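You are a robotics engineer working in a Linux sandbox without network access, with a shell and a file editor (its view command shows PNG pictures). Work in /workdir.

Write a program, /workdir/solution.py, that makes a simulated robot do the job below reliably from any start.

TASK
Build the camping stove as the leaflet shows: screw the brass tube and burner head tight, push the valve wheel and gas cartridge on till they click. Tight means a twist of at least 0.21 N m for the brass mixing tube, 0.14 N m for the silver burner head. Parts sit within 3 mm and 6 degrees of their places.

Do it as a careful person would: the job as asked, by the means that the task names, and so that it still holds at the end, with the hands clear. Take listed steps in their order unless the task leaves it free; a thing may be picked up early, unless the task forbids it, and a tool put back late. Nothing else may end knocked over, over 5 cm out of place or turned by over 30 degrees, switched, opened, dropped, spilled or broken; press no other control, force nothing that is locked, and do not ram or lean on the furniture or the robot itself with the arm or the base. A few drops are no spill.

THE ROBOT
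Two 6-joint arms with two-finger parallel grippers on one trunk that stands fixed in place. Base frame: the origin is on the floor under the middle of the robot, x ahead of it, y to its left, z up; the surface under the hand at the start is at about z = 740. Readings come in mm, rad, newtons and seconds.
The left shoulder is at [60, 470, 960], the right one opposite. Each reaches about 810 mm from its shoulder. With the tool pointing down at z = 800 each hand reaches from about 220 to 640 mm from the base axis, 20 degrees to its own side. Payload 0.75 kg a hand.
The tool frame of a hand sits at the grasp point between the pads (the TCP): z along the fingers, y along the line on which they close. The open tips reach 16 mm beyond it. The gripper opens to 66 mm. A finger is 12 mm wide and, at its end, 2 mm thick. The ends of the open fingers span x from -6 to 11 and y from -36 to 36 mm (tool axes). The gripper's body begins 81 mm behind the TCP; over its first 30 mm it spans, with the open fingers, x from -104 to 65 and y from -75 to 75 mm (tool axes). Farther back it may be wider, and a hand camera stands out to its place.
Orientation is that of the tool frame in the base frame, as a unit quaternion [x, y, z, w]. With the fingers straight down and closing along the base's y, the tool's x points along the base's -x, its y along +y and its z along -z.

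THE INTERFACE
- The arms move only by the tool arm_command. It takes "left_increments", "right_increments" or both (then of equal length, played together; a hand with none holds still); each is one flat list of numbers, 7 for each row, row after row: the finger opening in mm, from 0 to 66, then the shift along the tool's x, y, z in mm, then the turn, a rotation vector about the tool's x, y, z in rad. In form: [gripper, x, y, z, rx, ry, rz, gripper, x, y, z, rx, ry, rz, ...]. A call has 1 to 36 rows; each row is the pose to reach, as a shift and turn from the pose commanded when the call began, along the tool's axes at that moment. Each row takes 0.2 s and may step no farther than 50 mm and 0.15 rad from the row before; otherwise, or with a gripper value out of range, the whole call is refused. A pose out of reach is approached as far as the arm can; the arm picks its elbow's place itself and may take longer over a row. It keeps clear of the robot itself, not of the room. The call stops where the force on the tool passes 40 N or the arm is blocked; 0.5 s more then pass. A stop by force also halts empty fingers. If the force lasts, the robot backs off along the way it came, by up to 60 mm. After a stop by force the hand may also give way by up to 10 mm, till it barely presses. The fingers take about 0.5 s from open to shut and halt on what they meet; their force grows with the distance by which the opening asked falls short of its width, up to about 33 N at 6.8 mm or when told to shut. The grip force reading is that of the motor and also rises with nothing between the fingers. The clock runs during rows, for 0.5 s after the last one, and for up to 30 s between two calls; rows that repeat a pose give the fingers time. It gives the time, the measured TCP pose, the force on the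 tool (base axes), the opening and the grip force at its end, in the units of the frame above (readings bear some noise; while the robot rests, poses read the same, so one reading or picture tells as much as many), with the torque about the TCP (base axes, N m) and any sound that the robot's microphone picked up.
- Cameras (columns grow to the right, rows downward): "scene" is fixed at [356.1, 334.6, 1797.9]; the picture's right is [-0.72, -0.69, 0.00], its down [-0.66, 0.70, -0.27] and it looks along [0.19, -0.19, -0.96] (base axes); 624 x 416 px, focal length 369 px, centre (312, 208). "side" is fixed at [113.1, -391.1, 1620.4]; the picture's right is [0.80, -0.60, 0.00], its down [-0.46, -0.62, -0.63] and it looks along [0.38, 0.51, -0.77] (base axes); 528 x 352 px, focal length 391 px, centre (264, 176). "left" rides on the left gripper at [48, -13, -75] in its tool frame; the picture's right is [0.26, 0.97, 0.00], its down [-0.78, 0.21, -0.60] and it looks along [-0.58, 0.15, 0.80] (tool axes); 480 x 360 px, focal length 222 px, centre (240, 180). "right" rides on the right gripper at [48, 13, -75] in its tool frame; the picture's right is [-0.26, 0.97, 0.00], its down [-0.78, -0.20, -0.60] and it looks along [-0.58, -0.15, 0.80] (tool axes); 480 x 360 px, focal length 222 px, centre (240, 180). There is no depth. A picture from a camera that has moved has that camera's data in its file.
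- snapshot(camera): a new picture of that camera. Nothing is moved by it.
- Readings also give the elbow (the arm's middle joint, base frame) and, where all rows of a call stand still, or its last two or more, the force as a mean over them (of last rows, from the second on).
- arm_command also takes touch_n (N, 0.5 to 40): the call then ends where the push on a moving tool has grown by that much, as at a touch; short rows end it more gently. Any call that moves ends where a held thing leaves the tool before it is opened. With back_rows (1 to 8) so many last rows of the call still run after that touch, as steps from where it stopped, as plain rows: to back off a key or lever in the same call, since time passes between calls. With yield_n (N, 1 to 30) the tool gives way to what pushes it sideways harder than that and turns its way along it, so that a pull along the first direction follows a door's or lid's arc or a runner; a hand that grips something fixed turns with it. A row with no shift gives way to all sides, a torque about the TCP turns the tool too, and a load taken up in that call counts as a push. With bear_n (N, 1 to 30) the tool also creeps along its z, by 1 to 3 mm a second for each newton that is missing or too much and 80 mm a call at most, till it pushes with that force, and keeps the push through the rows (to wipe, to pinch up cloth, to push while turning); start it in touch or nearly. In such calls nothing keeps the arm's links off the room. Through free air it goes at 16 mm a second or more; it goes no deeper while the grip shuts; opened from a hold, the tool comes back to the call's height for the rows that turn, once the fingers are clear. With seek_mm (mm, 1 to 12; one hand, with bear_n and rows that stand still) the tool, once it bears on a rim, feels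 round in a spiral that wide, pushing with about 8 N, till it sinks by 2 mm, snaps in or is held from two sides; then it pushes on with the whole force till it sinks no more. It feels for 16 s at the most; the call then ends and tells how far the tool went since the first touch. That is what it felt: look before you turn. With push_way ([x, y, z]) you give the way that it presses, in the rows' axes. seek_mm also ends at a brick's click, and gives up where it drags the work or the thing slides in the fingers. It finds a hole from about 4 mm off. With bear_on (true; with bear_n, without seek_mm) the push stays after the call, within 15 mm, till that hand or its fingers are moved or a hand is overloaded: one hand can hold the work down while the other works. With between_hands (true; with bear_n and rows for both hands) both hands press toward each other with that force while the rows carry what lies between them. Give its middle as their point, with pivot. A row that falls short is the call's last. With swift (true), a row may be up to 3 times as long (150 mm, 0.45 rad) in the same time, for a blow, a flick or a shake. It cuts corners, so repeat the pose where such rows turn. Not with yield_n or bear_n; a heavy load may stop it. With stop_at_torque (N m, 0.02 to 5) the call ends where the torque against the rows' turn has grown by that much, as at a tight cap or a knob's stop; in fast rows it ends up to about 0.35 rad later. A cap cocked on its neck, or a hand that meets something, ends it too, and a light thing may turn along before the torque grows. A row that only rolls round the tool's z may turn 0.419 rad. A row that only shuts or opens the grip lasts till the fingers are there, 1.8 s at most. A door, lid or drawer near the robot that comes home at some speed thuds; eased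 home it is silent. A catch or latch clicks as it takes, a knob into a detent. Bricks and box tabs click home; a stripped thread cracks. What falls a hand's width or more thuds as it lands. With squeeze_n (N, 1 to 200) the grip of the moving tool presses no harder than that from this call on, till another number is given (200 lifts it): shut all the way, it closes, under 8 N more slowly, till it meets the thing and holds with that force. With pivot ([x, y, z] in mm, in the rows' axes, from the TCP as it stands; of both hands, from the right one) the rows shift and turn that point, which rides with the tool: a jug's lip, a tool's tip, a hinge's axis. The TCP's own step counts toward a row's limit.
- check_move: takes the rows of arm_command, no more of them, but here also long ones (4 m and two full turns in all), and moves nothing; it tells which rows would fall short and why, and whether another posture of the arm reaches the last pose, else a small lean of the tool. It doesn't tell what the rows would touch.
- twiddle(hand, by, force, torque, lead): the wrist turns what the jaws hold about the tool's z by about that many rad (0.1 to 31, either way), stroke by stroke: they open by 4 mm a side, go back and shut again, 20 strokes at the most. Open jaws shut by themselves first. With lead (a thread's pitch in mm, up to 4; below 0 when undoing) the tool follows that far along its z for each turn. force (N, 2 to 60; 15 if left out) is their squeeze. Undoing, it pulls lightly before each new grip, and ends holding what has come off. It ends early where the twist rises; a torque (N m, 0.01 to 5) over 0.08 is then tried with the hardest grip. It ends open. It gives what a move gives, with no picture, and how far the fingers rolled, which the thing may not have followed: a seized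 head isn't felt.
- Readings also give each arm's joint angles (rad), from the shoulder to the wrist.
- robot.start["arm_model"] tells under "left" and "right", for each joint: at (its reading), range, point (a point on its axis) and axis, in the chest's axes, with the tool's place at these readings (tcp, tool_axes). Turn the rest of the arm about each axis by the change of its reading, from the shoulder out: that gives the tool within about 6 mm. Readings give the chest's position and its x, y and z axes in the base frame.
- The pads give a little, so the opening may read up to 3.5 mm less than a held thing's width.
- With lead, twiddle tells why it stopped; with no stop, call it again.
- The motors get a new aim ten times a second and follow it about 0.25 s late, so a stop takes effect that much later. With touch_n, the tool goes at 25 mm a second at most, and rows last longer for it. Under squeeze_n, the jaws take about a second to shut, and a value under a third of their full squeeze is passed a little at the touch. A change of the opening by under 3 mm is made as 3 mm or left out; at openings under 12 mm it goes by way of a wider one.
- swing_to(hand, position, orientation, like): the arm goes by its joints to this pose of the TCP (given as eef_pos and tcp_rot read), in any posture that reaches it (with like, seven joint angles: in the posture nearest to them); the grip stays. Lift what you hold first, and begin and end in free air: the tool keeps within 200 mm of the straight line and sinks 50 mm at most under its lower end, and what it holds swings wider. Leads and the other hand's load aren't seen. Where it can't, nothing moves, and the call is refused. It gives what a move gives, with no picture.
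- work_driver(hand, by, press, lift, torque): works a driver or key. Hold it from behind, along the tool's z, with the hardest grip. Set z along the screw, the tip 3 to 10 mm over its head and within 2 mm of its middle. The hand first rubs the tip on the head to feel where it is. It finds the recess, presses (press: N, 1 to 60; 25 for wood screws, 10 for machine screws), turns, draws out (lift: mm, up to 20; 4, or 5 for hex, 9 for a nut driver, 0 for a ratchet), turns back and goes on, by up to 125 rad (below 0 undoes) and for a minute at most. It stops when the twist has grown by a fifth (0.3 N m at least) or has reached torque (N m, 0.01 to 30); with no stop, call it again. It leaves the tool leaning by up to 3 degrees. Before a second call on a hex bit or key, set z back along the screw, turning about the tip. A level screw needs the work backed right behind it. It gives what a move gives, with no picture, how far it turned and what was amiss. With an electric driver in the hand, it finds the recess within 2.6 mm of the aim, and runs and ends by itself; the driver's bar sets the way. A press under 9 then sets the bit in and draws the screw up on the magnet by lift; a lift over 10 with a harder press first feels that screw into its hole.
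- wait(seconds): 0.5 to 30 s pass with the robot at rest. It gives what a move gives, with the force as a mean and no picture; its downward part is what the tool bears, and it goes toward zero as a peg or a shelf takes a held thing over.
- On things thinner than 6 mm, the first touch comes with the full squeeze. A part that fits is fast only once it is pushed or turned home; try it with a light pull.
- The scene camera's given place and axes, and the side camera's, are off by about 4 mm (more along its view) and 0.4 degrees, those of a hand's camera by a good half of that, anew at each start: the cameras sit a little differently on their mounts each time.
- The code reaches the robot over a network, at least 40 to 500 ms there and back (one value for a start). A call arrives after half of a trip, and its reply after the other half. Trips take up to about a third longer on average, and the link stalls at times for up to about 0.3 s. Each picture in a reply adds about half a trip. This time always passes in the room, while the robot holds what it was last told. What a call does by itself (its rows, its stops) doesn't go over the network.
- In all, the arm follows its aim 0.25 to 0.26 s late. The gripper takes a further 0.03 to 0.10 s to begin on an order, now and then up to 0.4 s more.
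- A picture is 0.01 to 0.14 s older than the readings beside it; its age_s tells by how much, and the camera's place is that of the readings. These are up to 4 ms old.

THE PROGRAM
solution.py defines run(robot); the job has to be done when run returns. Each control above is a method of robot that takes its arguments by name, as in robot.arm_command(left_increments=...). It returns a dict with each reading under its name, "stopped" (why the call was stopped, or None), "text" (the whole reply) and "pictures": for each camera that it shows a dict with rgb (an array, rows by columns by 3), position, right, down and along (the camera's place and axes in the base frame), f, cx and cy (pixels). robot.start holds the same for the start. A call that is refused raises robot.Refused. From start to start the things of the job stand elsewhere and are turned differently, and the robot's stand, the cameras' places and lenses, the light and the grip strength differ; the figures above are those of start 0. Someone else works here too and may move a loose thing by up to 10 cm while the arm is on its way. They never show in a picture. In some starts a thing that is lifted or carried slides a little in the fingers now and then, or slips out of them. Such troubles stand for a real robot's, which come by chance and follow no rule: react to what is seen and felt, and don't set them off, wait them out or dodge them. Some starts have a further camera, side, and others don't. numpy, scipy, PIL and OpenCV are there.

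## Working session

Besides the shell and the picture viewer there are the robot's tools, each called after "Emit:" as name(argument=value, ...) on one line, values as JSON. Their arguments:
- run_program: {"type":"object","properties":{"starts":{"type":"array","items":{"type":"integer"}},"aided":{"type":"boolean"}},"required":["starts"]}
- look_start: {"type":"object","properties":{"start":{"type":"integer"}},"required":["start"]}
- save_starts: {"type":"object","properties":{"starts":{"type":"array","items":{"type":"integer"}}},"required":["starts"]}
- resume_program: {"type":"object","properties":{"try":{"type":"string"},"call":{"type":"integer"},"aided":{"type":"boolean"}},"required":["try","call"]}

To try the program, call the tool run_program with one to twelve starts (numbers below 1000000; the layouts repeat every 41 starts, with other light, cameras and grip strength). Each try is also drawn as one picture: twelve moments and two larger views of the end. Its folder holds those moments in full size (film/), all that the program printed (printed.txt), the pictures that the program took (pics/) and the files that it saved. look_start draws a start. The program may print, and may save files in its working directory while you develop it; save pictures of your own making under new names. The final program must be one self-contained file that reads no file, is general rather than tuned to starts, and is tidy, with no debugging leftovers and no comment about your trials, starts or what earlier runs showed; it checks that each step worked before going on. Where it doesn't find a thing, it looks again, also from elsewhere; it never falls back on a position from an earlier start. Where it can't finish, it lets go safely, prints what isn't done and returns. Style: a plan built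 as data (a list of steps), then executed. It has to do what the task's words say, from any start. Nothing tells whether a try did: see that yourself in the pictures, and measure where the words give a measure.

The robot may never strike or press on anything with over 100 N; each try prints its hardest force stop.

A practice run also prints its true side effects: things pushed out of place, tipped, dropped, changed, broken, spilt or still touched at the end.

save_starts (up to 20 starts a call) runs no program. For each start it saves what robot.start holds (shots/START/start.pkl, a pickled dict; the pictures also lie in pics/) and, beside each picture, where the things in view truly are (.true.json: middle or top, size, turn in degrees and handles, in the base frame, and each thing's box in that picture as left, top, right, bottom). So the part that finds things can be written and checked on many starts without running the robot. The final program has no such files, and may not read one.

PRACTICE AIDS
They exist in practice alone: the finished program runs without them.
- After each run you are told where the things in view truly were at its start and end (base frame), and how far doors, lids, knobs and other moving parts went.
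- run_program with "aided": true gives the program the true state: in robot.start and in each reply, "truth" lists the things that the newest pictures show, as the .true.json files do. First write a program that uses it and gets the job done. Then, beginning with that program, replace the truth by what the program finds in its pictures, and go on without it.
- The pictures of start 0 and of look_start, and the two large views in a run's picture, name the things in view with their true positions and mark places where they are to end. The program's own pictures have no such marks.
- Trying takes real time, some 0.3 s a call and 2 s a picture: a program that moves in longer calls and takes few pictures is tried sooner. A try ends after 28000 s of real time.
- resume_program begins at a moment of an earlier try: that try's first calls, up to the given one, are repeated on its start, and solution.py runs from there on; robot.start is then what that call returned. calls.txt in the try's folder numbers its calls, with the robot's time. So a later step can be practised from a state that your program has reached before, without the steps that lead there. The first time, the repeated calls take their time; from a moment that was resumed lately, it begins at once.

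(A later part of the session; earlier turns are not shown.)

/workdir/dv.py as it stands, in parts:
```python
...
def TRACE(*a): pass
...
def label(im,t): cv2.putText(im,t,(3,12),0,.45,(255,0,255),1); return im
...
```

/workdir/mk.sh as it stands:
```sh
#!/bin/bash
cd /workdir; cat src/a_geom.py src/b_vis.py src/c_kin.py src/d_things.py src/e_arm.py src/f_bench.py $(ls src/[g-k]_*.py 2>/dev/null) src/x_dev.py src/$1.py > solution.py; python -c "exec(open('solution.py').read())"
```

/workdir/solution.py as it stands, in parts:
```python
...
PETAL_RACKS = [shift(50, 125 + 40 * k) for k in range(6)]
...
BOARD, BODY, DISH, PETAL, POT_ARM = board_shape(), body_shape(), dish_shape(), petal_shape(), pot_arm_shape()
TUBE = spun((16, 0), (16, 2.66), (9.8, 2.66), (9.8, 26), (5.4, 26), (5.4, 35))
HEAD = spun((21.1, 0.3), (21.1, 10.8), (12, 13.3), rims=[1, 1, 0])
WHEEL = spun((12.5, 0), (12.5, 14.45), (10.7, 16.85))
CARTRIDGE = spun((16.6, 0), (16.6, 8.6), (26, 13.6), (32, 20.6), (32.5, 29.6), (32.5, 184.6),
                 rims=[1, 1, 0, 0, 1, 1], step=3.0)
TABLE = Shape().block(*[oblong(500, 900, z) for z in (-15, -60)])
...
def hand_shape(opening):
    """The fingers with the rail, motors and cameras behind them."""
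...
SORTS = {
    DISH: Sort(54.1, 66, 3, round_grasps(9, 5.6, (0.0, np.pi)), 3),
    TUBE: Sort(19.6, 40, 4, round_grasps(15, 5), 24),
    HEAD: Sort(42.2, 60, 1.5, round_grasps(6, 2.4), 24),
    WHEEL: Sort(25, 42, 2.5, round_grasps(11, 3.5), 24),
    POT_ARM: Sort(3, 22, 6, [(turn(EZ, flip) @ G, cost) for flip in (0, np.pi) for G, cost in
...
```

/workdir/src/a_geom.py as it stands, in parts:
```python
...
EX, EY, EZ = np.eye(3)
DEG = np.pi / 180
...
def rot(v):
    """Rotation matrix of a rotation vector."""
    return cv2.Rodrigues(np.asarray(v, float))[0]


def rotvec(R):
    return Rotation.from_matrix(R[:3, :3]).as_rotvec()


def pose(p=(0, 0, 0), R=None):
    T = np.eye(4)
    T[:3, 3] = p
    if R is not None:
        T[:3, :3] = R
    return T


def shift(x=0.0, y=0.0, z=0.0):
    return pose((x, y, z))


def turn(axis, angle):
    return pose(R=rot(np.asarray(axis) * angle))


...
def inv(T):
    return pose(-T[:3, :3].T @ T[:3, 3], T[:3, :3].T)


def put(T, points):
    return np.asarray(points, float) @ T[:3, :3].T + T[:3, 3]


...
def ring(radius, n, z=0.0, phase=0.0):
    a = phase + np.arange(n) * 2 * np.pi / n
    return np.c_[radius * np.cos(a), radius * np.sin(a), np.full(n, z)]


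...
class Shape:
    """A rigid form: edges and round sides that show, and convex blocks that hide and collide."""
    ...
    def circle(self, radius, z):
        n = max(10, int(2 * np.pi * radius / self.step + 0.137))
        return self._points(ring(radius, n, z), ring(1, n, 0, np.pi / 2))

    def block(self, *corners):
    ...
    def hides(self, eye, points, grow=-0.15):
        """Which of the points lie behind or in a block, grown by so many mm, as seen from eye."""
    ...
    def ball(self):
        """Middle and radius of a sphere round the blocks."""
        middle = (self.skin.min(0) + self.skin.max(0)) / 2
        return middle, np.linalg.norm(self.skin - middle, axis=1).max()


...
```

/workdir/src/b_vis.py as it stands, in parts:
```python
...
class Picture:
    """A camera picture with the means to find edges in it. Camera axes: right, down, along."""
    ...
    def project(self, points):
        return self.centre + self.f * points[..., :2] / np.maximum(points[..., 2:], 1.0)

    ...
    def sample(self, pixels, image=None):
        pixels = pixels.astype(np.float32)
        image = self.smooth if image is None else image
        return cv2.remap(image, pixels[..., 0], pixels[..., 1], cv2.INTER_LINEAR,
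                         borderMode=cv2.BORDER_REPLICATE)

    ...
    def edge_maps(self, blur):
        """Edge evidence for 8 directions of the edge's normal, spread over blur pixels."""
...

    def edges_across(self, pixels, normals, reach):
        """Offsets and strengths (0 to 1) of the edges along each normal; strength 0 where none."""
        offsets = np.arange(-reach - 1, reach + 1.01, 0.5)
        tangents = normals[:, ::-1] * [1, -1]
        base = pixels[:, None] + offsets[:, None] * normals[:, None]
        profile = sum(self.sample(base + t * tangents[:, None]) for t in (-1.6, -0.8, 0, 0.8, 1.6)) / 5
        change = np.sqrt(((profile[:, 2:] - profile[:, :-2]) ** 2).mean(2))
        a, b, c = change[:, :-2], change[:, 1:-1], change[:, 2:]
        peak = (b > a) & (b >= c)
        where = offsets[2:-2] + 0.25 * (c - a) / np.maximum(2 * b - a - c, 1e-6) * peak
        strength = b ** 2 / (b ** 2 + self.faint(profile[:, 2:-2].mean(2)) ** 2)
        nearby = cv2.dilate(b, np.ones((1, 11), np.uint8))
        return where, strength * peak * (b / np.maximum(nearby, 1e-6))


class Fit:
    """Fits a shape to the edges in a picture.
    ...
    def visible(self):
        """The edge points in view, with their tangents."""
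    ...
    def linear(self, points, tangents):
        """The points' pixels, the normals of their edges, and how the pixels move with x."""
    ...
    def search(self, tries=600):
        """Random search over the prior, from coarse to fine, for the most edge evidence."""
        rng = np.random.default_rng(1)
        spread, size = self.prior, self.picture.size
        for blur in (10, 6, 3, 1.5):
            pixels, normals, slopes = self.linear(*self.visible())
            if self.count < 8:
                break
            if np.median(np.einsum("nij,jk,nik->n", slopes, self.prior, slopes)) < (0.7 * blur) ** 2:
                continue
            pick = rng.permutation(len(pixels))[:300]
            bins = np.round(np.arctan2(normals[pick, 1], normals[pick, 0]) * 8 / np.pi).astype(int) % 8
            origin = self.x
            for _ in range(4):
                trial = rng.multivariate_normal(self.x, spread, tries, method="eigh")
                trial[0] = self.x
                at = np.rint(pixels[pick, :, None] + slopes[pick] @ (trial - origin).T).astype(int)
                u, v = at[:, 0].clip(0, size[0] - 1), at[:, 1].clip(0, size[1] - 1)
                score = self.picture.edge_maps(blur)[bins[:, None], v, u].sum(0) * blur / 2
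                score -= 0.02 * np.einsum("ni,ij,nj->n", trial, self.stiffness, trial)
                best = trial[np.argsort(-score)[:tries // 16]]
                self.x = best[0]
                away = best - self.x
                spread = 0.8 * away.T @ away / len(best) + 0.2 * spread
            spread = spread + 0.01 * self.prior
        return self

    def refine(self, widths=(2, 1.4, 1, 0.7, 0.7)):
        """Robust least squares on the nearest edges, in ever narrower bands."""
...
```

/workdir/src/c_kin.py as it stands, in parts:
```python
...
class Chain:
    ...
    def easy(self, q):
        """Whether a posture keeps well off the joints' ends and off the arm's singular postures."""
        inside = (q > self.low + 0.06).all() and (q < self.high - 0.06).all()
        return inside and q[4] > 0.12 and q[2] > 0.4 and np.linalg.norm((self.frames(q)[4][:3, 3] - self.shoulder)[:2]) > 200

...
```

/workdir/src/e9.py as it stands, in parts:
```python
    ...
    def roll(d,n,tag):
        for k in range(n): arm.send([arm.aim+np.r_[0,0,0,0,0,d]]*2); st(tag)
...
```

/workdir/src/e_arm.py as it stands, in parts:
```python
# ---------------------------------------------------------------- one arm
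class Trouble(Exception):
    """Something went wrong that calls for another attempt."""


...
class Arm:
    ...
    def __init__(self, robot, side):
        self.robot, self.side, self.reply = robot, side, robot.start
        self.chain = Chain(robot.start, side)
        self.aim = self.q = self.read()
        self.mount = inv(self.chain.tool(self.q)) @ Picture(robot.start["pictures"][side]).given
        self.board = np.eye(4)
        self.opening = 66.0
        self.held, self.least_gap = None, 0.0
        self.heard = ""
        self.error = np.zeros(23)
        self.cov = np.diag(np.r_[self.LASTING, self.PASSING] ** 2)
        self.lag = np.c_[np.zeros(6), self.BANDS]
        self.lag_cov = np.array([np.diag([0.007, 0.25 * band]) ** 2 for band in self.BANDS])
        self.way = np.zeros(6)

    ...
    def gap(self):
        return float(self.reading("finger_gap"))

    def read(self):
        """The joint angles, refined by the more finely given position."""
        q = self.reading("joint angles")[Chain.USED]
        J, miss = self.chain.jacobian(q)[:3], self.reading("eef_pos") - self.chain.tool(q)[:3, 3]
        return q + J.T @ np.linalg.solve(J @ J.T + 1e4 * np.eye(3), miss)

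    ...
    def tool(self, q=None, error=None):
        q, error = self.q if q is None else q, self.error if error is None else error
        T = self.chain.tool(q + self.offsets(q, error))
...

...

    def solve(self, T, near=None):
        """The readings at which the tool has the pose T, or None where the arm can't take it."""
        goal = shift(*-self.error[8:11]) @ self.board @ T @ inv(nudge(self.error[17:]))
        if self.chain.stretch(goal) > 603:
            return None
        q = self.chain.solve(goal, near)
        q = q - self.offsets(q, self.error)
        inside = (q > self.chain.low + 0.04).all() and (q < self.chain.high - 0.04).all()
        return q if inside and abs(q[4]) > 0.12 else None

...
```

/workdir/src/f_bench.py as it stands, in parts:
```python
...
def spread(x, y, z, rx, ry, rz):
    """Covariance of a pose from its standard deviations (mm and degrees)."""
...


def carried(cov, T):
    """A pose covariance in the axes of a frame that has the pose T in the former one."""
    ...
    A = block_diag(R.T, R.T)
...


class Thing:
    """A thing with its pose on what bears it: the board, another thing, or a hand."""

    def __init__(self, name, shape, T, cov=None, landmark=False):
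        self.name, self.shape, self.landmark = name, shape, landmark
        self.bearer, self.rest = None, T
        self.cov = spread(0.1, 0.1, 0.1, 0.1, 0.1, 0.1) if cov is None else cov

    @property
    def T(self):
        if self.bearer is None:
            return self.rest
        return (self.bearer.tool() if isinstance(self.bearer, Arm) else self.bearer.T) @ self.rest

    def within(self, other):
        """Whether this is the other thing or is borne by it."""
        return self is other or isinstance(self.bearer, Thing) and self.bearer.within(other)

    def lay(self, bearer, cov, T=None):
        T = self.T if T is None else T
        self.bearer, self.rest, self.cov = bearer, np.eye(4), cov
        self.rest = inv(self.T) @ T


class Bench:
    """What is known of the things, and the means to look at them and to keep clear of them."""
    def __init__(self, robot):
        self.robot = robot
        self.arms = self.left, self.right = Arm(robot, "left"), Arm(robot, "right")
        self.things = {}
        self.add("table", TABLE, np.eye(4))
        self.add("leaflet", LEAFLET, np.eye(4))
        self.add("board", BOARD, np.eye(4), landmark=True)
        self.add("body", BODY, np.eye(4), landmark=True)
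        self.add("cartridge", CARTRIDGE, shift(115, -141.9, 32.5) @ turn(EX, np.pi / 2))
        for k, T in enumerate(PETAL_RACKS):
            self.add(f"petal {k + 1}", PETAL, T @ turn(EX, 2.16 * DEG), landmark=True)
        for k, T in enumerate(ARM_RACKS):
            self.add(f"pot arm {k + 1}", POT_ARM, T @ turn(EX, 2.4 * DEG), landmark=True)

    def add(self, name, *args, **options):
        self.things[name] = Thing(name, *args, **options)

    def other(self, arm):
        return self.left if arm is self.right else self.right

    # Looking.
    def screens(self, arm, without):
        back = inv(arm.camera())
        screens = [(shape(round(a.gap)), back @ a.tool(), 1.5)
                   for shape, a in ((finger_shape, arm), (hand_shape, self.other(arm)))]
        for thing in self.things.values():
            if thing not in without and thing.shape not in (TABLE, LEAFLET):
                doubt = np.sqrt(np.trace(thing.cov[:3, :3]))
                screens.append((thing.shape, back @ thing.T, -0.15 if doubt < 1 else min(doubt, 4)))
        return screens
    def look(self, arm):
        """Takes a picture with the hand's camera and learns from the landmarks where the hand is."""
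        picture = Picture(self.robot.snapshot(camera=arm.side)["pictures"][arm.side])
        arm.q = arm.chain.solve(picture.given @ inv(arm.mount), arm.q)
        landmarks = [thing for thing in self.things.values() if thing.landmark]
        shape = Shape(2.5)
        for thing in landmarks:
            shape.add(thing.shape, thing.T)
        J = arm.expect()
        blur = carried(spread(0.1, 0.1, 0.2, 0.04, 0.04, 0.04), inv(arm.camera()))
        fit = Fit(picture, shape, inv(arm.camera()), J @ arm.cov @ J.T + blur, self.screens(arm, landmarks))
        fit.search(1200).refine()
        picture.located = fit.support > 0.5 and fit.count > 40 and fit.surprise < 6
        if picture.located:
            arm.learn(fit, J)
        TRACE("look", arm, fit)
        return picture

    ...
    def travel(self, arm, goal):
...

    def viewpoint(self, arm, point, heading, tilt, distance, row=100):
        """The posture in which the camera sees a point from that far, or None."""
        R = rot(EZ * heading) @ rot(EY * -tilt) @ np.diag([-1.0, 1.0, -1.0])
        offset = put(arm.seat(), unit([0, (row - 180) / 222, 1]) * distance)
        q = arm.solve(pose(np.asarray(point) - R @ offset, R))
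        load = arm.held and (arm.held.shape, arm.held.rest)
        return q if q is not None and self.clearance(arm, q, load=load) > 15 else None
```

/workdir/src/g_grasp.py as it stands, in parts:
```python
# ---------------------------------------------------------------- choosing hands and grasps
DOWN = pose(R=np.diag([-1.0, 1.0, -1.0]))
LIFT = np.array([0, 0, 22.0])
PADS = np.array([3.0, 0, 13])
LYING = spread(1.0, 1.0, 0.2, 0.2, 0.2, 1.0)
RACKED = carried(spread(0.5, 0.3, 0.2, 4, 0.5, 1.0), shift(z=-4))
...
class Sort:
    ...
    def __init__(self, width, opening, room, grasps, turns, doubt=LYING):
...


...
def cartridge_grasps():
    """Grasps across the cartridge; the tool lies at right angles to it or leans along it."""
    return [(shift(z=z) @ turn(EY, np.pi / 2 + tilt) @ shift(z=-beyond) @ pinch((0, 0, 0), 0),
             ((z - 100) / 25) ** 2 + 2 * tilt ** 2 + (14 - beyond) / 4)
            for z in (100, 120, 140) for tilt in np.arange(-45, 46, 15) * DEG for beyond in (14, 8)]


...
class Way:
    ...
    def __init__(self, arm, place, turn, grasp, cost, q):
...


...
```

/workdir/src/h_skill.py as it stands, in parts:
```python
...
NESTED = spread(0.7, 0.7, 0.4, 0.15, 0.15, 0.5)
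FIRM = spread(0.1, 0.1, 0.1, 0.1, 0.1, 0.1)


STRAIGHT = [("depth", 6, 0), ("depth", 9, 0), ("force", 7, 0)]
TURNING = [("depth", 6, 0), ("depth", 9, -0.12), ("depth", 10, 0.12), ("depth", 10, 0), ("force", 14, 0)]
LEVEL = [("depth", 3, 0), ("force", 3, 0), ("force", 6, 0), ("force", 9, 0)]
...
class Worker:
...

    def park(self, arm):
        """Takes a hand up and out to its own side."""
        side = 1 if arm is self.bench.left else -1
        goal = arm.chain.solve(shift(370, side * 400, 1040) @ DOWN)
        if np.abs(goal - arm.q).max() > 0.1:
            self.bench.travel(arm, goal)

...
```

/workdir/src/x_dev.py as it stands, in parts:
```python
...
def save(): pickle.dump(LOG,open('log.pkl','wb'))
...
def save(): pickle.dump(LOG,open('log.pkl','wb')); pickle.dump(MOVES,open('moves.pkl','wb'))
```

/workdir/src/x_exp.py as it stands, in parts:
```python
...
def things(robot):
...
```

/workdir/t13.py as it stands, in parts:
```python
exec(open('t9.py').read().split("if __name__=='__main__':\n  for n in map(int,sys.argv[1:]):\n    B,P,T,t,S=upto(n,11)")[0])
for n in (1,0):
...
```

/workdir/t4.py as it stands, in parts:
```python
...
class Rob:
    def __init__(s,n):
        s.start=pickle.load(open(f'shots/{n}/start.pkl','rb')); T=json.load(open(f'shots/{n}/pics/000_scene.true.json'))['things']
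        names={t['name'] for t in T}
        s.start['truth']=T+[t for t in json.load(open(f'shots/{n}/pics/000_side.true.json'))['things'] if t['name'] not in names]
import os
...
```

View /workdir/start0/pics/000_scene.png

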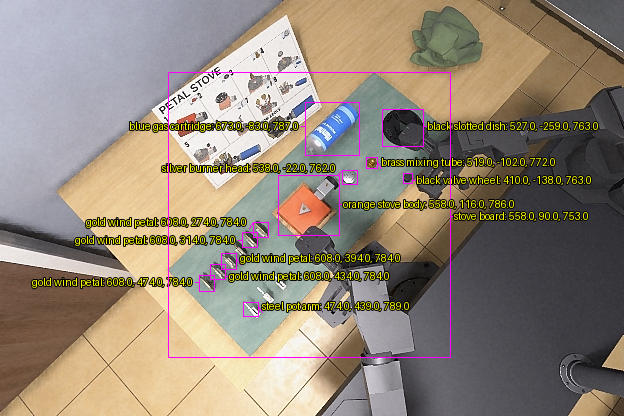

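```bash
cd /workdir; ls runs | tail -8; for d in runs/029*; do echo == $d; grep -n -B7 -A2 "TROUBLE" $d/notes.txt | grep -v " look " | cut -c1-220 | grep -E "TROUBLE|truth|left the|pick|STEP|!!" | head -8; done; cat runs/029*start20*/calls.txt 2>/dev/null | head -3
```

```text
027_start15
028_start15
029_start17
029_start18
029_start20
029_start22
029_start34
029_start37
== runs/029_start17
16-[101] STEP dish
20:[113] TROUBLE dish the dish isn't where it was
21-   truth dish [ -67. -406.    8.] yaw -40.0 tilt 0 [ 0. 16.]
22-[123] STEP dish
256-[892] STEP pot arm 1
260:[904] TROUBLE pot arm 1 the pot arm 1 isn't where it was
261-   truth arm [-84. 287.  34.] yaw 0.0 tilt 5 [ 0. 68.]
262-   truth arm [-84. 237.  34.] yaw 0.0 tilt 5 [ 0. 68.]
== runs/029_start18
420-[1166] pick right petal 3 gap 4.9 off [-0.67 -1.01  0.83  0.19 -0.1   0.19]
421:[1166] TROUBLE petal 3 the fingers shut to 5 mm on the petal 3
422-   truth petal [ 50. 322.  29.] yaw 0.0 tilt 6 [ 0. 58.]
423-   truth petal [ 50. 282.  29.] yaw 0.0 tilt 6 [ 0. 58.]
== runs/029_start20
147:[491] TROUBLE head the head isn't on its thread
148-   truth head [ -69. -253.    7.] yaw -4.0 tilt 0 [ 0. 13.]
149-[505] STEP head
252-[845] STEP pot arm 1
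256:[860] TROUBLE pot arm 1 the pot arm 1 isn't where it was
257-   truth arm [-84. 287.  34.] yaw 0.0 tilt 5 [ 0. 68.]
258-   truth arm [-84. 237.  34.] yaw 0.0 tilt 5 [ 0. 68.]
391-[1120] pick right petal 3 gap 5.0 off [-1.47 -1.36  1.2   0.02 -0.25 -0.05]
== runs/029_start22
52-[174] pick right tube gap 29.7 off [-0.62 -0.52  1.88  0.02 -0.21  0.17]
53:[174] TROUBLE tube the fingers shut to 30 mm on the tube
54-   truth tube [ -95. -287.   18.] yaw 101.0 tilt 1 [ 0. 35.]
55-[186] STEP tube
830-  !! call 612 arm_command t=1257.5 ['stops so far: 1, the hardest at 47 N'] {'stops so far': '1, the hardest at 47 N'}
832-  !! call 614 arm_command t=1259.1 ['stops so far: 1, the hardest at 47 N'] {'stops so far': '1, the hardest at 47 N'}
833-  !! call 615 arm_command t=1260.2 ['stops so far: 1, the hardest at 47 N'] {'stops so far': '1, the hardest at 47 N'}
834-  !! call 616 arm_command t=1261.3 ['stops so far: 1, the hardest at 47 N'] {'stops so far': '1, the hardest at 47 N'}
== runs/029_start34
167-[631] STEP head
171:[636] TROUBLE head the head isn't where it was
172-   truth head [-121.   13.    7.] yaw 65.0 tilt 0 [ 0. 13.]
173-[649] STEP head
377-[1242] pick right petal 1 gap 5.0 off [-0.38 -1.45  0.28 -0.    0.08 -0.06]
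378:[1242] TROUBLE petal 1 the fingers shut to 5 mm on the petal 1
379-   truth petal [ 50. 323.  29.] yaw 0.0 tilt 6 [ 0. 58.]
380-   truth petal [ 50. 283.  29.] yaw 0.0 tilt 6 [ 0. 58.]
== runs/029_start37
1 4.6 s arm_command
2 6.2 s arm_command
3 9.4 s arm_command
```

```bash
cd /workdir; sed -n 118,150p runs/029_start20/notes.txt | cut -c1-200; grep -n "left the" runs/029*/notes.txt | head -5 | cut -c1-300; ls runs/029_start20 runs/029_start20/film; tail -5 runs/029_start20/calls.txt
```

```text
[414]    turn 2.25 h 2.07 twist 0.28 lag -30.81 [-0.3   0.57 -0.75] [ 1.7 -1.9  6. ]
[420] most 0.28
CHECKPOINT tube call 206
[420] STEP head
[420] direct 1.08 stretch 560.75 tilt 20.0
  r look n282 sup0.80 z2.2 [ 1.22 -1.89  0.26 -0.02  0.28  0.06]
  r head n143 sup0.62 z1.0 [ 0.07  0.01 -0.3   0.06  0.13  0.  ]
  r look n230 sup0.79 z1.5 [ 0.17 -0.06 -0.01 -0.09  0.05 -0.06]
  r head n142 sup0.63 z0.5 [-0.33  0.33 -0.04 -0.03  0.01 -0.  ]
  r look n183 sup0.76 z1.2 [ 0.26 -0.03 -0.14 -0.04  0.03 -0.03]
  r head n142 sup0.66 z0.5 [-0.27  0.01  0.06 -0.14  0.04  0.  ]
[447] pick right head gap 40.3 off [-0.15 -0.96  0.03 -0.15 -0.57 -0.49]
  !! call 220 arm_command t=449.0 ['stopped in row 5 (right hand): the held thing left the tool; the commanded pose is now the measured one'] {}
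  r look n199 sup0.70 z1.8 [ 0.5  -0.39  0.24  0.05  0.06  0.07]
  r body n794 sup0.65 z1.6 [-0.03  0.32  0.52 -0.04  0.08 -0.32]
  r tight n99 sup0.26 z0.6 [ 0.31 -0.04 -0.02 -0.03 -0.01  0.  ]
  r head n99 sup0.29 z0.9 [ 0.93  0.01 -0.54 -0.03 -0.54 -0.  ]
[460]   toward [0. 0.] 17 -> [ 1.33 -0.88 19.24 -0.33 -0.06  0.18] [ 7.5 11.6 -1.2]
[461]   toward [0. 0.] 13 -> [ 1.53  1.05 12.94  0.18 -0.45  0.09] [-3.  -4.2  2.4]
  r look n190 sup0.70 z1.6 [ 0.04  0.16  0.11 -0.06  0.06  0.03]
  r body n761 sup0.66 z1.1 [-0.17 -0.12 -0.39  0.01  0.09 -0.01]
  r tight n99 sup0.24 z0.8 [ 0.1   0.05  0.29 -0.03  0.37 -0.  ]
  r head n98 sup0.23 z1.6 [ 0.63  0.25  0.62  0.04  2.48 -0.01]
[466]   toward [0. 0.] 3 -> [-0.42 -1.19  6.63 -0.09  0.11 -0.28] [ 0.5  2.1 11.4]
[468]   push 5 -> [-0.52 -1.05  6.62  0.26  0.07 -0.16] [ 2.9  4.3 10. ]
[473] stroke left 2.88 tilt 0.0 [ 0.89  0.82  0.98 -0.07  1.38  1.4 ]
  l look n223 sup0.69 z0.6 [ 0.21 -0.03  0.13  0.01 -0.02 -0.03]
  l body n929 sup0.61 z1.0 [-0.11 -0.21 -0.24 -0.04  0.12  0.21]
  l head n138 sup0.20 z1.3 [ 0.07 -0.19  1.65 -0.03 -0.02 -0.  ]
[491] TROUBLE head the head isn't on its thread
   truth head [ -69. -253.    7.] yaw -4.0 tilt 0 [ 0. 13.]
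[505] STEP head
[505] direct 1.08 stretch 561.45 tilt 20.0
runs/029_start20/notes.txt:130:  !! call 220 arm_command t=449.0 ['stopped in row 5 (right hand): the held thing left the tool; the commanded pose is now the measured one'] {}
runs/029_start20:
calls.txt
ck_cal.pkl
ck_dish.pkl
ck_head.pkl
ck_petal1.pkl
ck_petal2.pkl
ck_potarm1.pkl
ck_potarm2.pkl
ck_potarm3.pkl
ck_tube.pkl
ck_wheel.pkl
film
film.png
log.pkl
moves.pkl
notes.txt
pics
printed.txt
solution.py

runs/029_start20/film:
00_0s.png
01_44s.png
02_85s.png
03_146s.png
04_206s.png
05_293s.png
06_408s.png
07_534s.png
08_700s.png
09_861s.png
10_1008s.png
11_1123s.png
568 1112.7 s snapshot
569 1114.2 s arm_command
570 1120.4 s arm_command
571 1120.4 s snapshot
572 1122.5 s arm_command
```

```bash
cd /workdir; cp -r src old/src6; python - <<'EOF'
import re
p='src/f_bench.py'; s=open(p).read()
s=s.replace('''        self.bearer, self.rest = None, T
        self.cov = spread(0.1, 0.1, 0.1, 0.1, 0.1, 0.1) if cov is None else cov

    @property
    def T(self):
        if self.bearer is None:
            return self.rest
        return (self.bearer.tool() if isinstance(self.bearer, Arm) else self.bearer.T) @ self.rest
''','''        self.bearer, self.rest, self.cov, self.lost = None, T, FIRM, lost

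    @property
    def holder(self):
        return self.bearer if isinstance(self.bearer, Arm) else None

    @property
    def T(self):
        if self.bearer is None:
            return self.rest
        return (self.holder.tool() if self.holder else self.bearer.T) @ self.rest
''')
s=s.replace("def __init__(self, name, shape, T, cov=None, landmark=False):","def __init__(self, name, shape, T, landmark=False, lost=False):")
s=s.replace('''        self.bearer, self.rest, self.cov = bearer, np.eye(4), cov
        self.rest = inv(self.T) @ T
''','''        self.bearer, self.rest, self.cov, self.lost = bearer, np.eye(4), cov, False
        self.rest = inv(self.T) @ T

    def lose(self):
        """Notes that the thing has to be looked for; till then it counts as lying under its last place."""
        T = self.T.copy()
        T[2, 3] -= put(T, self.shape.skin)[:, 2].min()
        self.lay(None, spread(5, 5, 1, 1, 1, 5), T)
        self.lost = True

    def relabel(self, S):
        """Counts the thing as turned by S, which leaves it looking the same."""
        self.rest, self.cov = self.rest @ S, carried(self.cov, S)
''')
s=s.replace('''class Thing:
''','''FIRM = spread(0.1, 0.1, 0.1, 0.1, 0.1, 0.1)


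class Thing:
''')
s=s.replace('''        for k, T in enumerate(PETAL_RACKS):
            self.add(f"petal''','''        for name, shape in (("dish", DISH), ("tube", TUBE), ("head", HEAD), ("wheel", WHEEL)):
            self.add(name, shape, shift(z=-500), lost=True)
        for k, T in enumerate(PETAL_RACKS):
            self.add(f"petal''')
s=s.replace('''    def viewpoint(self''','''    def park(self, arm):
        """Takes a hand up and out to its own side, where it hides nothing from the fixed cameras."""
        if np.abs(arm.parking - arm.q).max() > 0.1:
            self.travel(arm, arm.parking)

    def viewpoint(self''')
open(p,'w').write(s)
p='src/e_arm.py'; s=open(p).read()
s=s.replace('''        self.board = np.eye(4)
''','''        self.parking = self.chain.solve(shift(290, 490 * np.sign(self.chain.shoulder[1]), 1040) @ DOWN)
        self.board = np.eye(4)
''')
s=s.replace('''class Trouble(Exception):''','''DOWN = pose(R=np.diag([-1.0, 1.0, -1.0]))


class Trouble(Exception):''')
open(p,'w').write(s)
p='src/g_grasp.py'; s=open(p).read()
s=s.replace("DOWN = pose(R=np.diag([-1.0, 1.0, -1.0]))\n","")
s=s.replace("for beyond in (14, 8)]","for beyond in (14, 9, 5, 3)]")
open(p,'w').write(s)
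EOF
git --version; sed -n 1,200p dev.py | grep -n "def " | head -30
```

```text
4:def loadpic(path):
8:def draw(pic,sets,s=3,crop=None,flip=True,gamma=0.7,grid=False):
27:def tile(ims,cols=3,out='/workdir/v/a.png'):
33:def fitpix(fit):
35:def readpose(r,side): return pose(r[side+'_eef_pos'],Rotation.from_quat(r[side+'_tcp_rot']).as_matrix())
36:def logpics(run,tags=None):
44:def truthof(r):bash: git: command not found
```

```bash
cd /workdir; mv src/h_skill.py src/i_skill.py; mv src/i_plan.py src/j_plan.py; rm -f src/e1[0-2].py src/e[2-9].py; cat > src/h_find.py <<'EOF'


# ---------------------------------------------------------------- finding things
STOVE = Shape(2.5).add(BOARD).add(BODY)
TONES = np.array([[1 / 3, 2, 0], [1 / 3, -2, -2], [1 / 3, 0, 2]], np.float32)  # brightness, redness, blueness

# How a part shows from afar: the radius of its core and of a ring round it, its height, the least
# contrast between the two, and the core's tones beside those of the board (all on a log scale).
LOOKS = {
    DISH: (50, 74, 8, 0.4, (-1.3, 0.2, 0.2)),
    TUBE: (10, 23, 10, 0.75, (-0.55, 0.6, -1.3)),
    HEAD: (15, 28, 10, 0.25, (0.35, 0.18, 0.1)),
    WHEEL: (9, 20, 12, 0.35, (-0.75, 0.1, 0.18)),
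    CARTRIDGE: (26, 108, 50, 0.8, (0.0, -0.6, 1.1)),
    PETAL: (16, 42, 2, 0.6, (0.0, 0.6, -1.1)),
    POT_ARM: (6, 30, 2, 0.2, (0.3, 0.15, 0.1)),
}


def lattice(x, y, z, step):
    """Points that fill the given spans of x and y, at one height."""
    return np.mgrid[x[0]:x[1] + 1:step, y[0]:y[1] + 1:step, z:z + 1][..., 0].transpose(1, 2, 0).astype(float)


def scan(picture, camera, shape, turns, spots):
    """Tries a shape on each spot in each turn; gives the best pose of each turn, the best of all first."""
    back, spots, found = inv(camera), spots.reshape(-1, 3), []
    for S in turns:
        fit = Fit(picture, shape, back @ pose(spots.mean(0)) @ S, np.eye(6))
        points, tangents = (values[::1 + fit.count // 400] for values in fit.visible())
        if len(points):
            pixels = picture.project(put(back, put(S, points) + spots[:, None]))
            score = picture.evidence(pixels.transpose(1, 2, 0), fit.linear(points, tangents)[1], 1.5).mean(0)
            found.append((score.max(), pose(spots[score.argmax()]) @ S))
    return [T for _, T in sorted(found, key=lambda pair: -pair[0])]


class Finder:
    """Finds the board and the loose parts: roughly with the fixed cameras, exactly with a hand's."""

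    def __init__(self, bench):
        self.bench, self.robot = bench, bench.robot
        self.fixed = [name for name in ("scene", "side") if name in self.robot.start["pictures"]]
        self.cameras = {}

    def arms(self, picture):
        """The arms, roughly, in the axes of a picture's camera."""
        shape, cube = Shape(), 50 * np.array(list(itertools.product((-1, 1), repeat=3)))
        for arm in self.bench.arms:
            frames = [inv(picture.given) @ F for F in arm.chain.frames(arm.q)]
            shape.add(hand_shape(66, 10), frames[6])
            for a, b in ((0, 2), (2, 4)):
                shape.block(frames[a][:3, 3] + cube, frames[b][:3, 3] + cube)
        return shape

    def fit_board(self, picture, T, doubt):
        """The camera's pose in the board's frame, from a guess of the board's pose in the camera; or None."""
        fit = Fit(picture, STOVE, T, doubt, [(self.arms(picture), np.eye(4), 5)]).search().refine()
        TRACE("board", None, fit)
        return inv(fit.T) if fit.support > 0.42 and fit.count > 150 else None

    def find_board(self):
        """Looks for the board with one camera after another."""
        turns = [turn(EZ, yaw * DEG) for yaw in range(-20, 21, 2)]
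        for name in self.fixed * 2 + ["left", "right"]:
            picture = self.bench.picture(name) if name in self.fixed else Picture(self.robot.start["pictures"][name])
            T = scan(picture, picture.given, STOVE, turns, lattice((300, 700), (-200, 400), 755, 8))[0]
            camera = self.fit_board(picture, inv(picture.given) @ T, spread(6, 6, 6, 0.5, 0.5, 1.2))
            if camera is not None:
                return self.bench.shift_board(picture.given @ inv(camera))
        raise Trouble("the board with the stove isn't to be seen")

    def overview(self, name, slid=3.0):
        """A fixed camera's picture and its pose in the board's frame; the board may have slid by some mm."""
        picture = self.bench.picture(name)
        if name in self.cameras:
            T, doubt = inv(self.cameras[name]), spread(slid, slid, 0.3, 0.03, 0.03, 0.15 * slid)
        else:
            T, doubt = inv(picture.given) @ self.bench.left.board, spread(9, 9, 8, 0.6, 0.6, 0.8)
        camera = self.fit_board(picture, T, doubt)
        self.cameras[name] = inv(T) if camera is None else camera
        return picture, self.cameras[name]

    def blobs(self, picture, camera, thing):
        """The spots on and round the board that look like a part, each as (score, point)."""
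        core, outer, height, least, tones = LOOKS[thing.shape]
        grid = lattice((-260, 260), (-620, 480), height, 2)
        pixels = picture.project(put(inv(camera), grid))
        inside = ((pixels > 0) & (pixels < picture.size)).all(2)
        on_board = inside & (np.abs(grid[..., 0]) < 160) & (np.abs(grid[..., 1] + 60) < 435)
        if not on_board.any():
            return []
        image = np.log(picture.sample(pixels) + 8) @ TONES
        disc = cv2.getStructuringElement(cv2.MORPH_ELLIPSE, (core // 2 * 2 + 1,) * 2).astype(np.float32)
        middle, soft = cv2.filter2D(image, -1, disc / disc.sum()), cv2.GaussianBlur(image, (0, 0), 1)
        steps = np.rint(ring(outer / 2, 16)[:, :2]).astype(int)
        contrast = np.sort([np.linalg.norm(middle - np.roll(soft, step, (0, 1)), axis=2) for step in steps], 0)[3]
        odd = (((middle - np.median(image[on_board], 0) - tones) / (0.6, 0.25, 0.3)) ** 2).sum(2)
        score = cv2.GaussianBlur(inside * np.tanh(contrast / least) ** 2 * np.exp(-0.3 * odd), (0, 0), 1.5)
        peaks = (score == cv2.dilate(score, np.ones((15, 15), np.uint8))) & (score > 0.1)
        points = grid[peaks]
        hidden = self.arms(picture).hides(np.zeros(3), put(inv(camera), points), 5)
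        for other in self.bench.things.values():
            if other is not thing and not other.lost and other.shape is not TABLE and other.bearer is None:
                back = inv(other.T)
                shape = RACKS if other.shape is BOARD else other.shape
                hidden |= shape.hides(put(back, camera[:3, 3]), put(back, points), 3)
        return list(zip(score[peaks][~hidden], points[~hidden] * [1, 1, 0]))

    def spots(self, thing, views):
        """Where a part seems to lie by some pictures, the likeliest spot first."""
        blobs, spots = [blob for view in views for blob in self.blobs(*view, thing)], []
        votes = [(sum(score for score, other in blobs if np.linalg.norm(other - point) < 15) + own, point)
                 for own, point in blobs]
        for _, point in sorted(votes, key=lambda vote: -vote[0]):
            if all(np.linalg.norm(point - other) > 20 for other in spots):
                spots.append(point)
        NOTE("spots", thing.name, *[np.r_[p[:2], v] for v, p in sorted(votes, key=lambda vote: -vote[0])[:4]])
        return spots

    def survey(self):
        """Sees with the fixed cameras where the loose round parts lie; gives the views."""
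        for arm in self.bench.arms:
            self.bench.park(arm)
        views = [self.overview(name) for name in self.fixed]
        for thing in self.bench.things.values():
            if thing.shape in (DISH, TUBE, HEAD, WHEEL) and thing.bearer is None:
                for spot in self.spots(thing, views)[:1]:
                    thing.lay(None, spread(4, 4, 0.3, 0.2, 0.2, 1), pose(spot))
        return views

    def close_look(self, point, distance):
        """Looks down at a point with the nearer hand's camera; gives the arm and the picture."""
        bench = self.bench
        for arm in sorted(bench.arms, key=lambda arm: np.linalg.norm(put(arm.board, point) - arm.chain.shoulder)):
            for tilt, heading in itertools.product((-0.4, -0.2, 0, 0.2, 0.4, 0.7), (0, 0.5, -0.5)):
                q = bench.viewpoint(arm, point, arm.bearing(point) + heading, tilt, distance, row=120)
                if q is not None and arm.chain.easy(q):
                    bench.park(bench.other(arm))
                    arm.opening = 66.0
                    bench.travel(arm, q)
                    return arm, bench.look(arm)
        return None, None

    def inspect(self, thing, spot):
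        """Looks from close by whether a part lies about at a spot, and notes its pose if it does."""
        bench, sort = self.bench, SORTS[thing.shape]
        thing.lay(None, thing.cov, pose(spot) @ sort.rests[0])
        arm, picture = self.close_look(spot, 150 + 1.2 * thing.shape.ball[1])
        if arm is None:
            return False
        reach = 16 + thing.shape.ball[1] // 5
        spots = spot + lattice((-reach, reach), (-reach, reach), 0, 2)
        fits = [bench.fit(arm, picture, thing, T, carried(spread(1.5, 1.5, 0.3, 0.2, 0.2, 3), pose(R=T[:3, :3])))
                for T in scan(picture, arm.camera(), thing.shape, sort.rests, spots)[:4]]
        for fit in fits:
            TRACE(thing.name, arm, fit)
        fit = max(fits, key=lambda fit: fit.support * (fit.count > 30), default=None)
        if fit is None or fit.support < 0.42:
            return False
        thing.lay(None, fit.cov, arm.camera() @ fit.T)
        return True

    def guesses(self, thing):
        """Spots at which to look for a part: by the fixed cameras, then by the hands' cameras."""
        last = None if thing.T[2, 3] < -100 else put(thing.T, thing.shape.ball[0]) * [1, 1, 0]
        yield from self.spots(thing, self.survey())[:2]
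        if last is not None:
            yield last
        for y in (-150, -400, 100, 300):
            arm, picture = self.close_look(np.array([0.0, y, 0]), 330)
            if arm:
                yield from self.spots(thing, [(picture, arm.camera())])[:2]

    def locate(self, thing):
        """Finds a loose part."""
        for spot in self.guesses(thing):
            if self.inspect(thing, spot):
                return
        thing.lay(None, FIRM, shift(z=-500))
        thing.lost = True
        raise Trouble(f"the {thing.name} isn't to be found")
EOF
python - <<'EOF'
p='/workdir/src/b_vis.py'; s=open(p).read()
s=s.replace('''    def edges_across(''','''    def evidence(self, pixels, normals, blur):
        """The evidence for edges with these normals (edge, 2) at these pixels (edge, 2, trial)."""
        bins = np.rint(np.arctan2(normals[:, 1], normals[:, 0]) * 8 / np.pi).astype(int) % 8
        u, v = (np.rint(pixels[:, k]).astype(int).clip(0, self.size[k] - 1) for k in (0, 1))
        return self.edge_maps(blur)[bins[:, None], v, u]

    def edges_across(''')
s=s.replace('''            bins = np.round(np.arctan2(normals[pick, 1], normals[pick, 0]) * 8 / np.pi).astype(int) % 8
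''','')
s=s.replace('''                at = np.rint(pixels[pick, :, None] + slopes[pick] @ (trial - origin).T).astype(int)
                u, v = at[:, 0].clip(0, size[0] - 1), at[:, 1].clip(0, size[1] - 1)
                score = self.picture.edge_maps(blur)[bins[:, None], v, u].sum(0) * blur / 2
''','''                at = pixels[pick, :, None] + slopes[pick] @ (trial - origin).T
                score = self.picture.evidence(at, normals[pick], blur).sum(0) * blur / 2
''')
s=s.replace("spread, size = self.prior, self.picture.size","scatter = self.prior")
s=s.replace("trial = rng.multivariate_normal(self.x, spread, tries","trial = rng.multivariate_normal(self.x, scatter, tries")
s=s.replace("spread = 0.8 * away.T @ away / len(best) + 0.2 * spread","scatter = 0.8 * away.T @ away / len(best) + 0.2 * scatter")
s=s.replace("spread = spread + 0.01 * self.prior","scatter = scatter + 0.01 * self.prior")
open(p,'w').write(s)
p='/workdir/src/f_bench.py'; s=open(p).read()
s=s.replace('''    # Looking.
''','''    def shift_board(self, T):
        """Notes where the board lies in the base frame."""
        for arm in self.arms:
            arm.board = pose(T[:3, 3], rot(EZ * rotvec(T)[2]))

    # Looking.
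    def picture(self, camera):
        return Picture(self.robot.snapshot(camera=camera)["pictures"][camera])

''')
s=s.replace('picture = Picture(self.robot.snapshot(camera=arm.side)["pictures"][arm.side])','picture = self.picture(arm.side)')
open(p,'w').write(s)
p='/workdir/src/e_arm.py'; s=open(p).read()
s=s.replace('''    def solve(self, T, near=None):''','''    def bearing(self, point):
        """The direction in which a point lies from the shoulder."""
        x, y, _ = point - put(inv(self.board), self.chain.shoulder)
        return np.arctan2(y, x)

    def solve(self, T, near=None):''')
open(p,'w').write(s)
EOF
cat > t15.py <<'EOF'
"""finder on the saved starts"""
exec(open('dv.py').read())
def NOTE(*a): LAST[:]=a
LAST=[]
class Rob:
    def __init__(s,n):
        s.start=pickle.load(open(f'shots/{n}/start.pkl','rb')); T=json.load(open(f'shots/{n}/pics/000_scene.true.json'))['things']
        names={t['name'] for t in T}
        s.T=T+[t for t in json.load(open(f'shots/{n}/pics/000_side.true.json'))['things'] if t['name'] not in names]
    def snapshot(s,camera): return s.start
if __name__=='__main__':
  for n in map(int,sys.argv[1:]):
    R=Rob(n); B=Bench(R); F=Finder(B); t0=time.time(); F.find_board(); t1=time.time()
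    T={t['name'].split()[-1]:t for t in R.T}; c=T['board']['centre']; true=shift(c[0],c[1]+60,755)
    views=[F.overview(k) for k in F.fixed]; out=[]
    for k in('dish','tube','head','wheel','cartridge'):
        th=B.things[k]; t=put(inv(true),T[k]['centre'])
        r=[]
        for vs in([views[0]],views):
            sp=F.spots(th,vs); d=[np.linalg.norm((p-t)[:2]) for p in sp]; hit=[i for i,x in enumerate(d) if x<(40 if k=='cartridge' else 15)]
            vis=any(not F.arms(p).hides(np.zeros(3),put(inv(cam),t+ring(LOOKS[th.shape][0],6)),0).any() for p,cam in vs)
            r.append('hid' if not vis and hit[:1]!=[0] else f'MISS' if not hit else f'{d[0]:.0f}' if hit[0]==0 else f'#{hit[0]}')
        if sp and k!='cartridge': th.lay(None,FIRM,pose(sp[0]))
        out.append(f"{k[:2]} {'/'.join(r)} "+' '.join(f'{v[2]:.1f}' for v in LAST[2:5]))
    print(n,np.round(gap(true,B.left.board)[[0,1,2,5]]*[1,1,1,57],1),' | '.join(out),f'{t1-t0:.1f} {time.time()-t1:.1f}',flush=True)
EOF
export OMP_NUM_THREADS=1; python t15.py $(seq 0 2 38) > v/o1.txt & python t15.py $(seq 1 2 39) > v/o2.txt; wait; cat v/o1.txt v/o2.txt | sort -n | cut -c1-170
```

```text
0 [2.2 2.1 5.1 0.2] di 4/8 2.9 2.8 1.8 | tu 2/5 2.5 2.5 0.2 | he 9/9 1.5 1.4 1.4 | wh 2/2 1.6 1.3 1.3 | ca 35/35 1.6 1.3 2.3 2.8
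1 [-5.   5.9  4.4  0.3] di 5/5 2.7 2.6 1.1 | tu hid/4 1.1 | he 8/8 2.6 2.6 2.5 | wh 5/7 2.4 2.3 2.0 | ca 30/30 2.0 1.5 2.1 2.6
2 [-4.6 -0.3 -4.6  0.1] di hid/hid 1.6 1.4 1.4 | tu 3/3 2.0 1.9 | he #2/#3 1.9 1.5 1.5 | wh 1/1 2.3 2.2 1.5 | ca 21/#1 1.7 1.7 1.7 1.9 2.7
3 [-0.2  4.4  5.7 -0.2] di 1/1 1.8 1.5 1.3 | tu 3/3 1.7 1.1 | he hid/#1 1.8 1.6 1.5 | wh hid/11 1.8 1.5 1.5 | ca hid/30 0.7 2.7 2.6
4 [ 0.2 -2.1 -1.7 -0.1] di 4/4 1.9 1.4 1.2 | tu 4/7 2.2 2.1 | he 6/6 2.1 1.7 1.7 | wh hid/1 1.6 1.4 1.4 | ca 33/33 2.3 2.1 1.9 2.4
5 [-2.2  4.1 -6.8  0.4] di 13/13 1.9 1.9 1.5 | tu hid/5 1.6 0.3 | he hid/4 1.8 1.5 1.5 | wh 5/13 2.5 2.3 1.9 | ca #1/#1 1.7 1.6 1.0 1.6 2.3
6 [-1.5 -6.7  3.6  0.3] di 3/3 2.6 2.5 1.7 | tu 2/3 2.3 2.1 | he 4/4 2.5 2.4 1.4 | wh #19/#26 1.8 1.7 1.7 | ca 29/29 1.6 1.5 1.2 1.6 2.3
7 [ 1.6 -8.2 -2.1 -0.2] di 3/4 2.3 2.2 1.4 | tu MISS/8 1.5 | he #1/4 2.1 2.1 1.5 | wh 15/6 2.4 2.1 1.7 | ca 31/34 0.9 0.6 1.7 2.3
8 [-0.8 -0.5 -0.7 -0. ] di hid/#1 1.9 1.9 1.3 | tu 3/10 2.2 2.2 | he 6/2 2.7 2.6 1.5 | wh 2/2 2.4 2.4 1.8 | ca 34/34 2.0 1.8 1.7 2.5
9 [-5.1  4.   3.4  0.4] di 3/3 1.7 1.0 0.9 | tu 2/7 2.4 2.3 | he 5/#9 1.4 1.4 1.4 | wh hid/#2 1.9 1.7 1.7 | ca 31/31 2.5 2.5 1.7 2.1 2.4
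10 [-0.7 -2.3 -1.8  0.1] di 3/3 2.8 2.8 1.6 | tu 4/4 2.2 2.0 | he 8/#2 1.8 1.7 1.5 | wh #9/#10 1.9 1.9 1.5 | ca 34/34 1.5 1.1 1.9 2.8
11 [ 0.5  3.  -1.4 -0.1] di 3/3 2.7 2.6 1.7 | tu 1/6 2.3 2.1 | he 8/8 2.5 2.3 1.5 | wh #18/5 2.1 1.8 1.7 | ca 32/32 1.5 1.0 0.7 2.4 2.6
12 [ 8.9 -2.9  1.2 -0.2] di 6/6 1.9 1.6 1.0 | tu 2/2 1.0 | he hid/hid 1.4 1.3 1.3 | wh #3/#5 1.8 1.7 1.5 | ca 30/30 1.4 0.9 1.7 2.6
13 [-4.  -7.6 -1.7  0.1] di 3/3 2.8 2.7 1.8 | tu hid/hid 0.5 0.3 0.3 | he hid/1 1.5 1.5 1.5 | wh 3/7 2.4 2.3 1.7 | ca 34/34 1.7 1.4 1.8 2.4
14 [-8.6  5.3  1.2  0.3] di #1/9 2.7 2.6 1.8 | tu 3/8 2.1 2.0 | he hid/#1 1.9 1.8 1.7 | wh #2/9 2.5 2.4 1.8 | ca 17/17 1.7 1.7 1.6 1.7 2.3
15 [ 5.3  2.6  7.8 -0.1] di 4/6 2.8 2.8 1.9 | tu hid/4 1.6 | he hid/#1 2.4 2.4 1.6 | wh hid/6 2.2 1.9 1.9 | ca 30/30 2.2 2.0 1.6 2.3
16 [1.9 3.3 6.6 0. ] di hid/7 1.9 1.6 1.4 | tu 4/4 2.3 2.2 | he hid/#17 1.6 1.6 1.6 | wh MISS/MISS 2.0 1.9 1.7 | ca 34/34 1.5 1.3 1.9 2.7
17 [ -0.4   3.7 -10.   -0.3] di hid/8 1.8 1.5 1.2 | tu hid/6 1.5 | he 6/6 2.5 2.5 1.8 | wh 2/5 2.3 2.2 1.5 | ca hid/13 1.5 1.8 2.6
18 [0.4 2.9 2.9 0.2] di 9/9 1.8 1.7 1.6 | tu hid/9 1.7 | he #1/9 2.1 1.8 1.8 | wh #5/11 2.3 2.1 1.5 | ca 20/20 1.7 1.8 2.6
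19 [-5.2  9.8 -5.3  0.1] di 1/1 2.9 2.9 1.2 | tu hid/8 1.1 | he 8/#1 1.8 1.8 1.7 | wh hid/#3 2.0 1.9 1.6 | ca 35/35 2.0 1.4 1.3 2.6 2.6
20 [ 6.5  0.9 -0.8  0.1] di hid/hid 1.6 1.0 0.8 | tu 3/6 2.1 2.0 0.2 | he hid/#10 1.7 1.6 1.4 | wh hid/hid 1.5 1.4 1.4 | ca 35/23 1.7 1.6 1.5 2.3 2.7
21 [ 4.1  1.6  0.8 -0.1] di 4/4 2.8 2.7 1.6 | tu 3/7 2.5 2.5 | he 6/6 2.4 2.2 1.7 | wh 6/6 2.4 2.2 1.9 | ca 31/31 1.6 1.5 1.7 2.7
22 [-0.9 -0.4 -9.7 -0.1] di 3/3 1.7 1.4 1.3 | tu 4/4 1.6 0.2 | he 4/4 2.4 2.3 1.6 | wh #1/12 2.1 2.0 1.6 | ca 30/30 1.4 0.9 1.8 2.4
23 [-2.  -1.3 -0.   0.1] di 2/2 2.8 2.7 1.8 | tu 3/3 1.3 | he 6/4 2.4 2.3 1.5 | wh 2/10 2.6 2.5 1.5 | ca 34/34 2.0 1.6 1.7 2.3
24 [ 9.3 -0.5  4.5 -0.5] di 1/1 1.6 0.9 0.8 | tu MISS/10 1.5 | he 4/4 2.3 2.1 1.5 | wh hid/13 1.7 1.5 1.1 | ca 31/31 1.6 2.2 2.3
25 [ 1.4  7.6 -7.4  0.2] di 7/6 2.7 2.6 2.4 | tu 2/11 2.3 2.2 0.2 | he 4/4 2.6 2.5 1.5 | wh #1/5 2.3 2.3 2.1 | ca 31/31 1.7 1.7 1.7 1.9 2.8
26 [-1.9  2.8  2.   0.2] di hid/12 1.9 1.2 1.1 | tu 4/4 2.0 1.9 | he 8/8 2.3 2.0 1.6 | wh hid/#2 1.5 1.3 1.2 | ca 33/#1 2.5 2.4 1.6 1.8 2.7
27 [-7.4  8.6 -0.   0.1] di 1/3 2.3 2.3 1.4 | tu 4/5 1.7 1.3 0.3 | he hid/#1 1.7 1.6 1.6 | wh MISS/MISS 1.6 1.6 1.6 | ca 30/30 1.2 1.2 2.0 2.4
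28 [0.2 9.1 0.4 0. ] di 7/7 2.9 2.8 1.7 | tu 0/6 1.6 1.3 | he 5/2 2.7 2.6 1.7 | wh 2/#1 1.9 1.8 1.5 | ca 32/32 1.4 0.8 2.0 2.8
29 [ 1.9 -3.4  8.7  0.5] di #5/#2 2.7 2.7 2.4 | tu 1/9 2.2 2.0 | he 4/4 2.2 2.0 1.6 | wh 4/4 2.3 2.3 1.9 | ca 34/33 2.3 2.1 1.7 1.8 2.9
30 [-5.6  5.2  1.1  0.1] di hid/7 1.9 1.5 1.4 | tu hid/7 1.5 | he hid/#1 1.5 1.5 1.5 | wh hid/#8 1.6 1.5 1.4 | ca hid/39 1.3 1.8 2.8
31 [-4.8 -4.4 -4.6  0.2] di 12/12 1.7 1.7 1.3 | tu 2/2 1.5 | he 7/7 1.6 1.4 1.3 | wh hid/13 1.7 1.5 1.3 | ca 31/#1 2.2 1.9 1.7 2.0 2.9
32 [-8.4 11.7 -2.7 -0.2] di 2/2 1.8 1.8 1.7 | tu 4/4 1.5 | he 8/8 2.1 1.8 1.8 | wh #2/12 1.7 1.6 1.5 | ca 33/33 1.6 1.2 2.1 2.7
33 [ 0.3  2.6 -4.5  0. ] di 7/7 1.9 1.7 1.7 | tu hid/9 1.6 | he hid/#5 1.6 1.6 1.5 | wh MISS/MISS 1.4 1.2 1.2 | ca 33/33 0.9 2.5 2.8
34 [-0.3 -0.2 -1.9 -0. ] di 12/#3 1.4 1.3 1.3 | tu 3/9 2.3 2.2 | he hid/#2 2.0 1.9 1.9 | wh 10/6 2.1 2.1 2.0 | ca 32/20 2.4 2.3 1.9 2.5
35 [12.2 -1.8  4.  -0.2] di 4/2 2.9 2.9 1.5 | tu 3/3 1.1 | he 4/4 1.7 1.5 1.5 | wh #8/#10 1.8 1.7 1.5 | ca 30/30 1.6 1.1 2.3 2.5
36 [-0.3  7.8 -0.8  0.4] di 4/4 2.0 0.7 0.5 | tu 4/9 2.2 2.2 | he 9/9 2.2 2.0 1.5 | wh 2/2 2.5 2.5 1.2 | ca 35/MISS 2.4 2.3 2.1 2.7
37 [-7.4 -7.1  3.8 -0.1] di 4/9 2.8 2.7 2.3 | tu 1/1 1.4 | he 4/7 2.5 2.4 1.6 | wh #1/5 2.2 2.2 1.6 | ca #1/34 1.3 1.0 0.8 1.7 2.7
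38 [-9.9 11.2 -0.1  0.5] di hid/hid 1.0 0.7 0.6 | tu hid/4 1.0 | he 5/5 2.1 1.8 1.7 | wh 7/12 1.5 1.4 1.4 | ca 33/33 1.4 1.8 2.6
39 [ 2.4  0.2 -9.5 -0.2] di 3/7 2.8 2.8 1.7 | tu hid/8 1.3 | he hid/#14 1.4 1.4 1.4 | wh #2/2 2.2 2.2 1.8 | ca #1/#1 1.7 1.7 1.6 2.3 2.7
```

```bash
cd /workdir; cat > t16.py <<'EOF'
exec(open('t15.py').read().split("if __name__")[0])
ims=[]
for n,cam in [(6,'scene'),(16,'scene'),(9,'side'),(27,'side'),(33,'scene'),(29,'scene'),(35,'scene'),(10,'scene')]:
    R=Rob(n); B=Bench(R); F=Finder(B); F.find_board(); T={t['name'].split()[-1]:t for t in R.T}; c=T['board']['centre']; true=shift(c[0],c[1]+60,755)
    p,C=F.overview(cam); g=lattice((-260,260),(-620,480),10,2); im=p.sample(p.project(put(inv(C),g))).clip(0,255).astype(np.uint8).copy()
    for k,col in(('wheel',(255,0,0)),('head',(0,255,255)),('dish',(255,0,255))):
        for s,pt in F.blobs(p,C,B.things[k]):
            if s>.45: cv2.circle(im,(int((pt[1]+620)/2),int((pt[0]+260)/2)),10,col,1)
    ims.append(label(im,f'{n} {cam}'))
from PIL import Image
Image.fromarray(np.vstack([np.hstack(ims[i:i+2]) for i in range(0,8,2)])).save('v/a.png')
EOF
python t16.py
```

```text
(no output)
```

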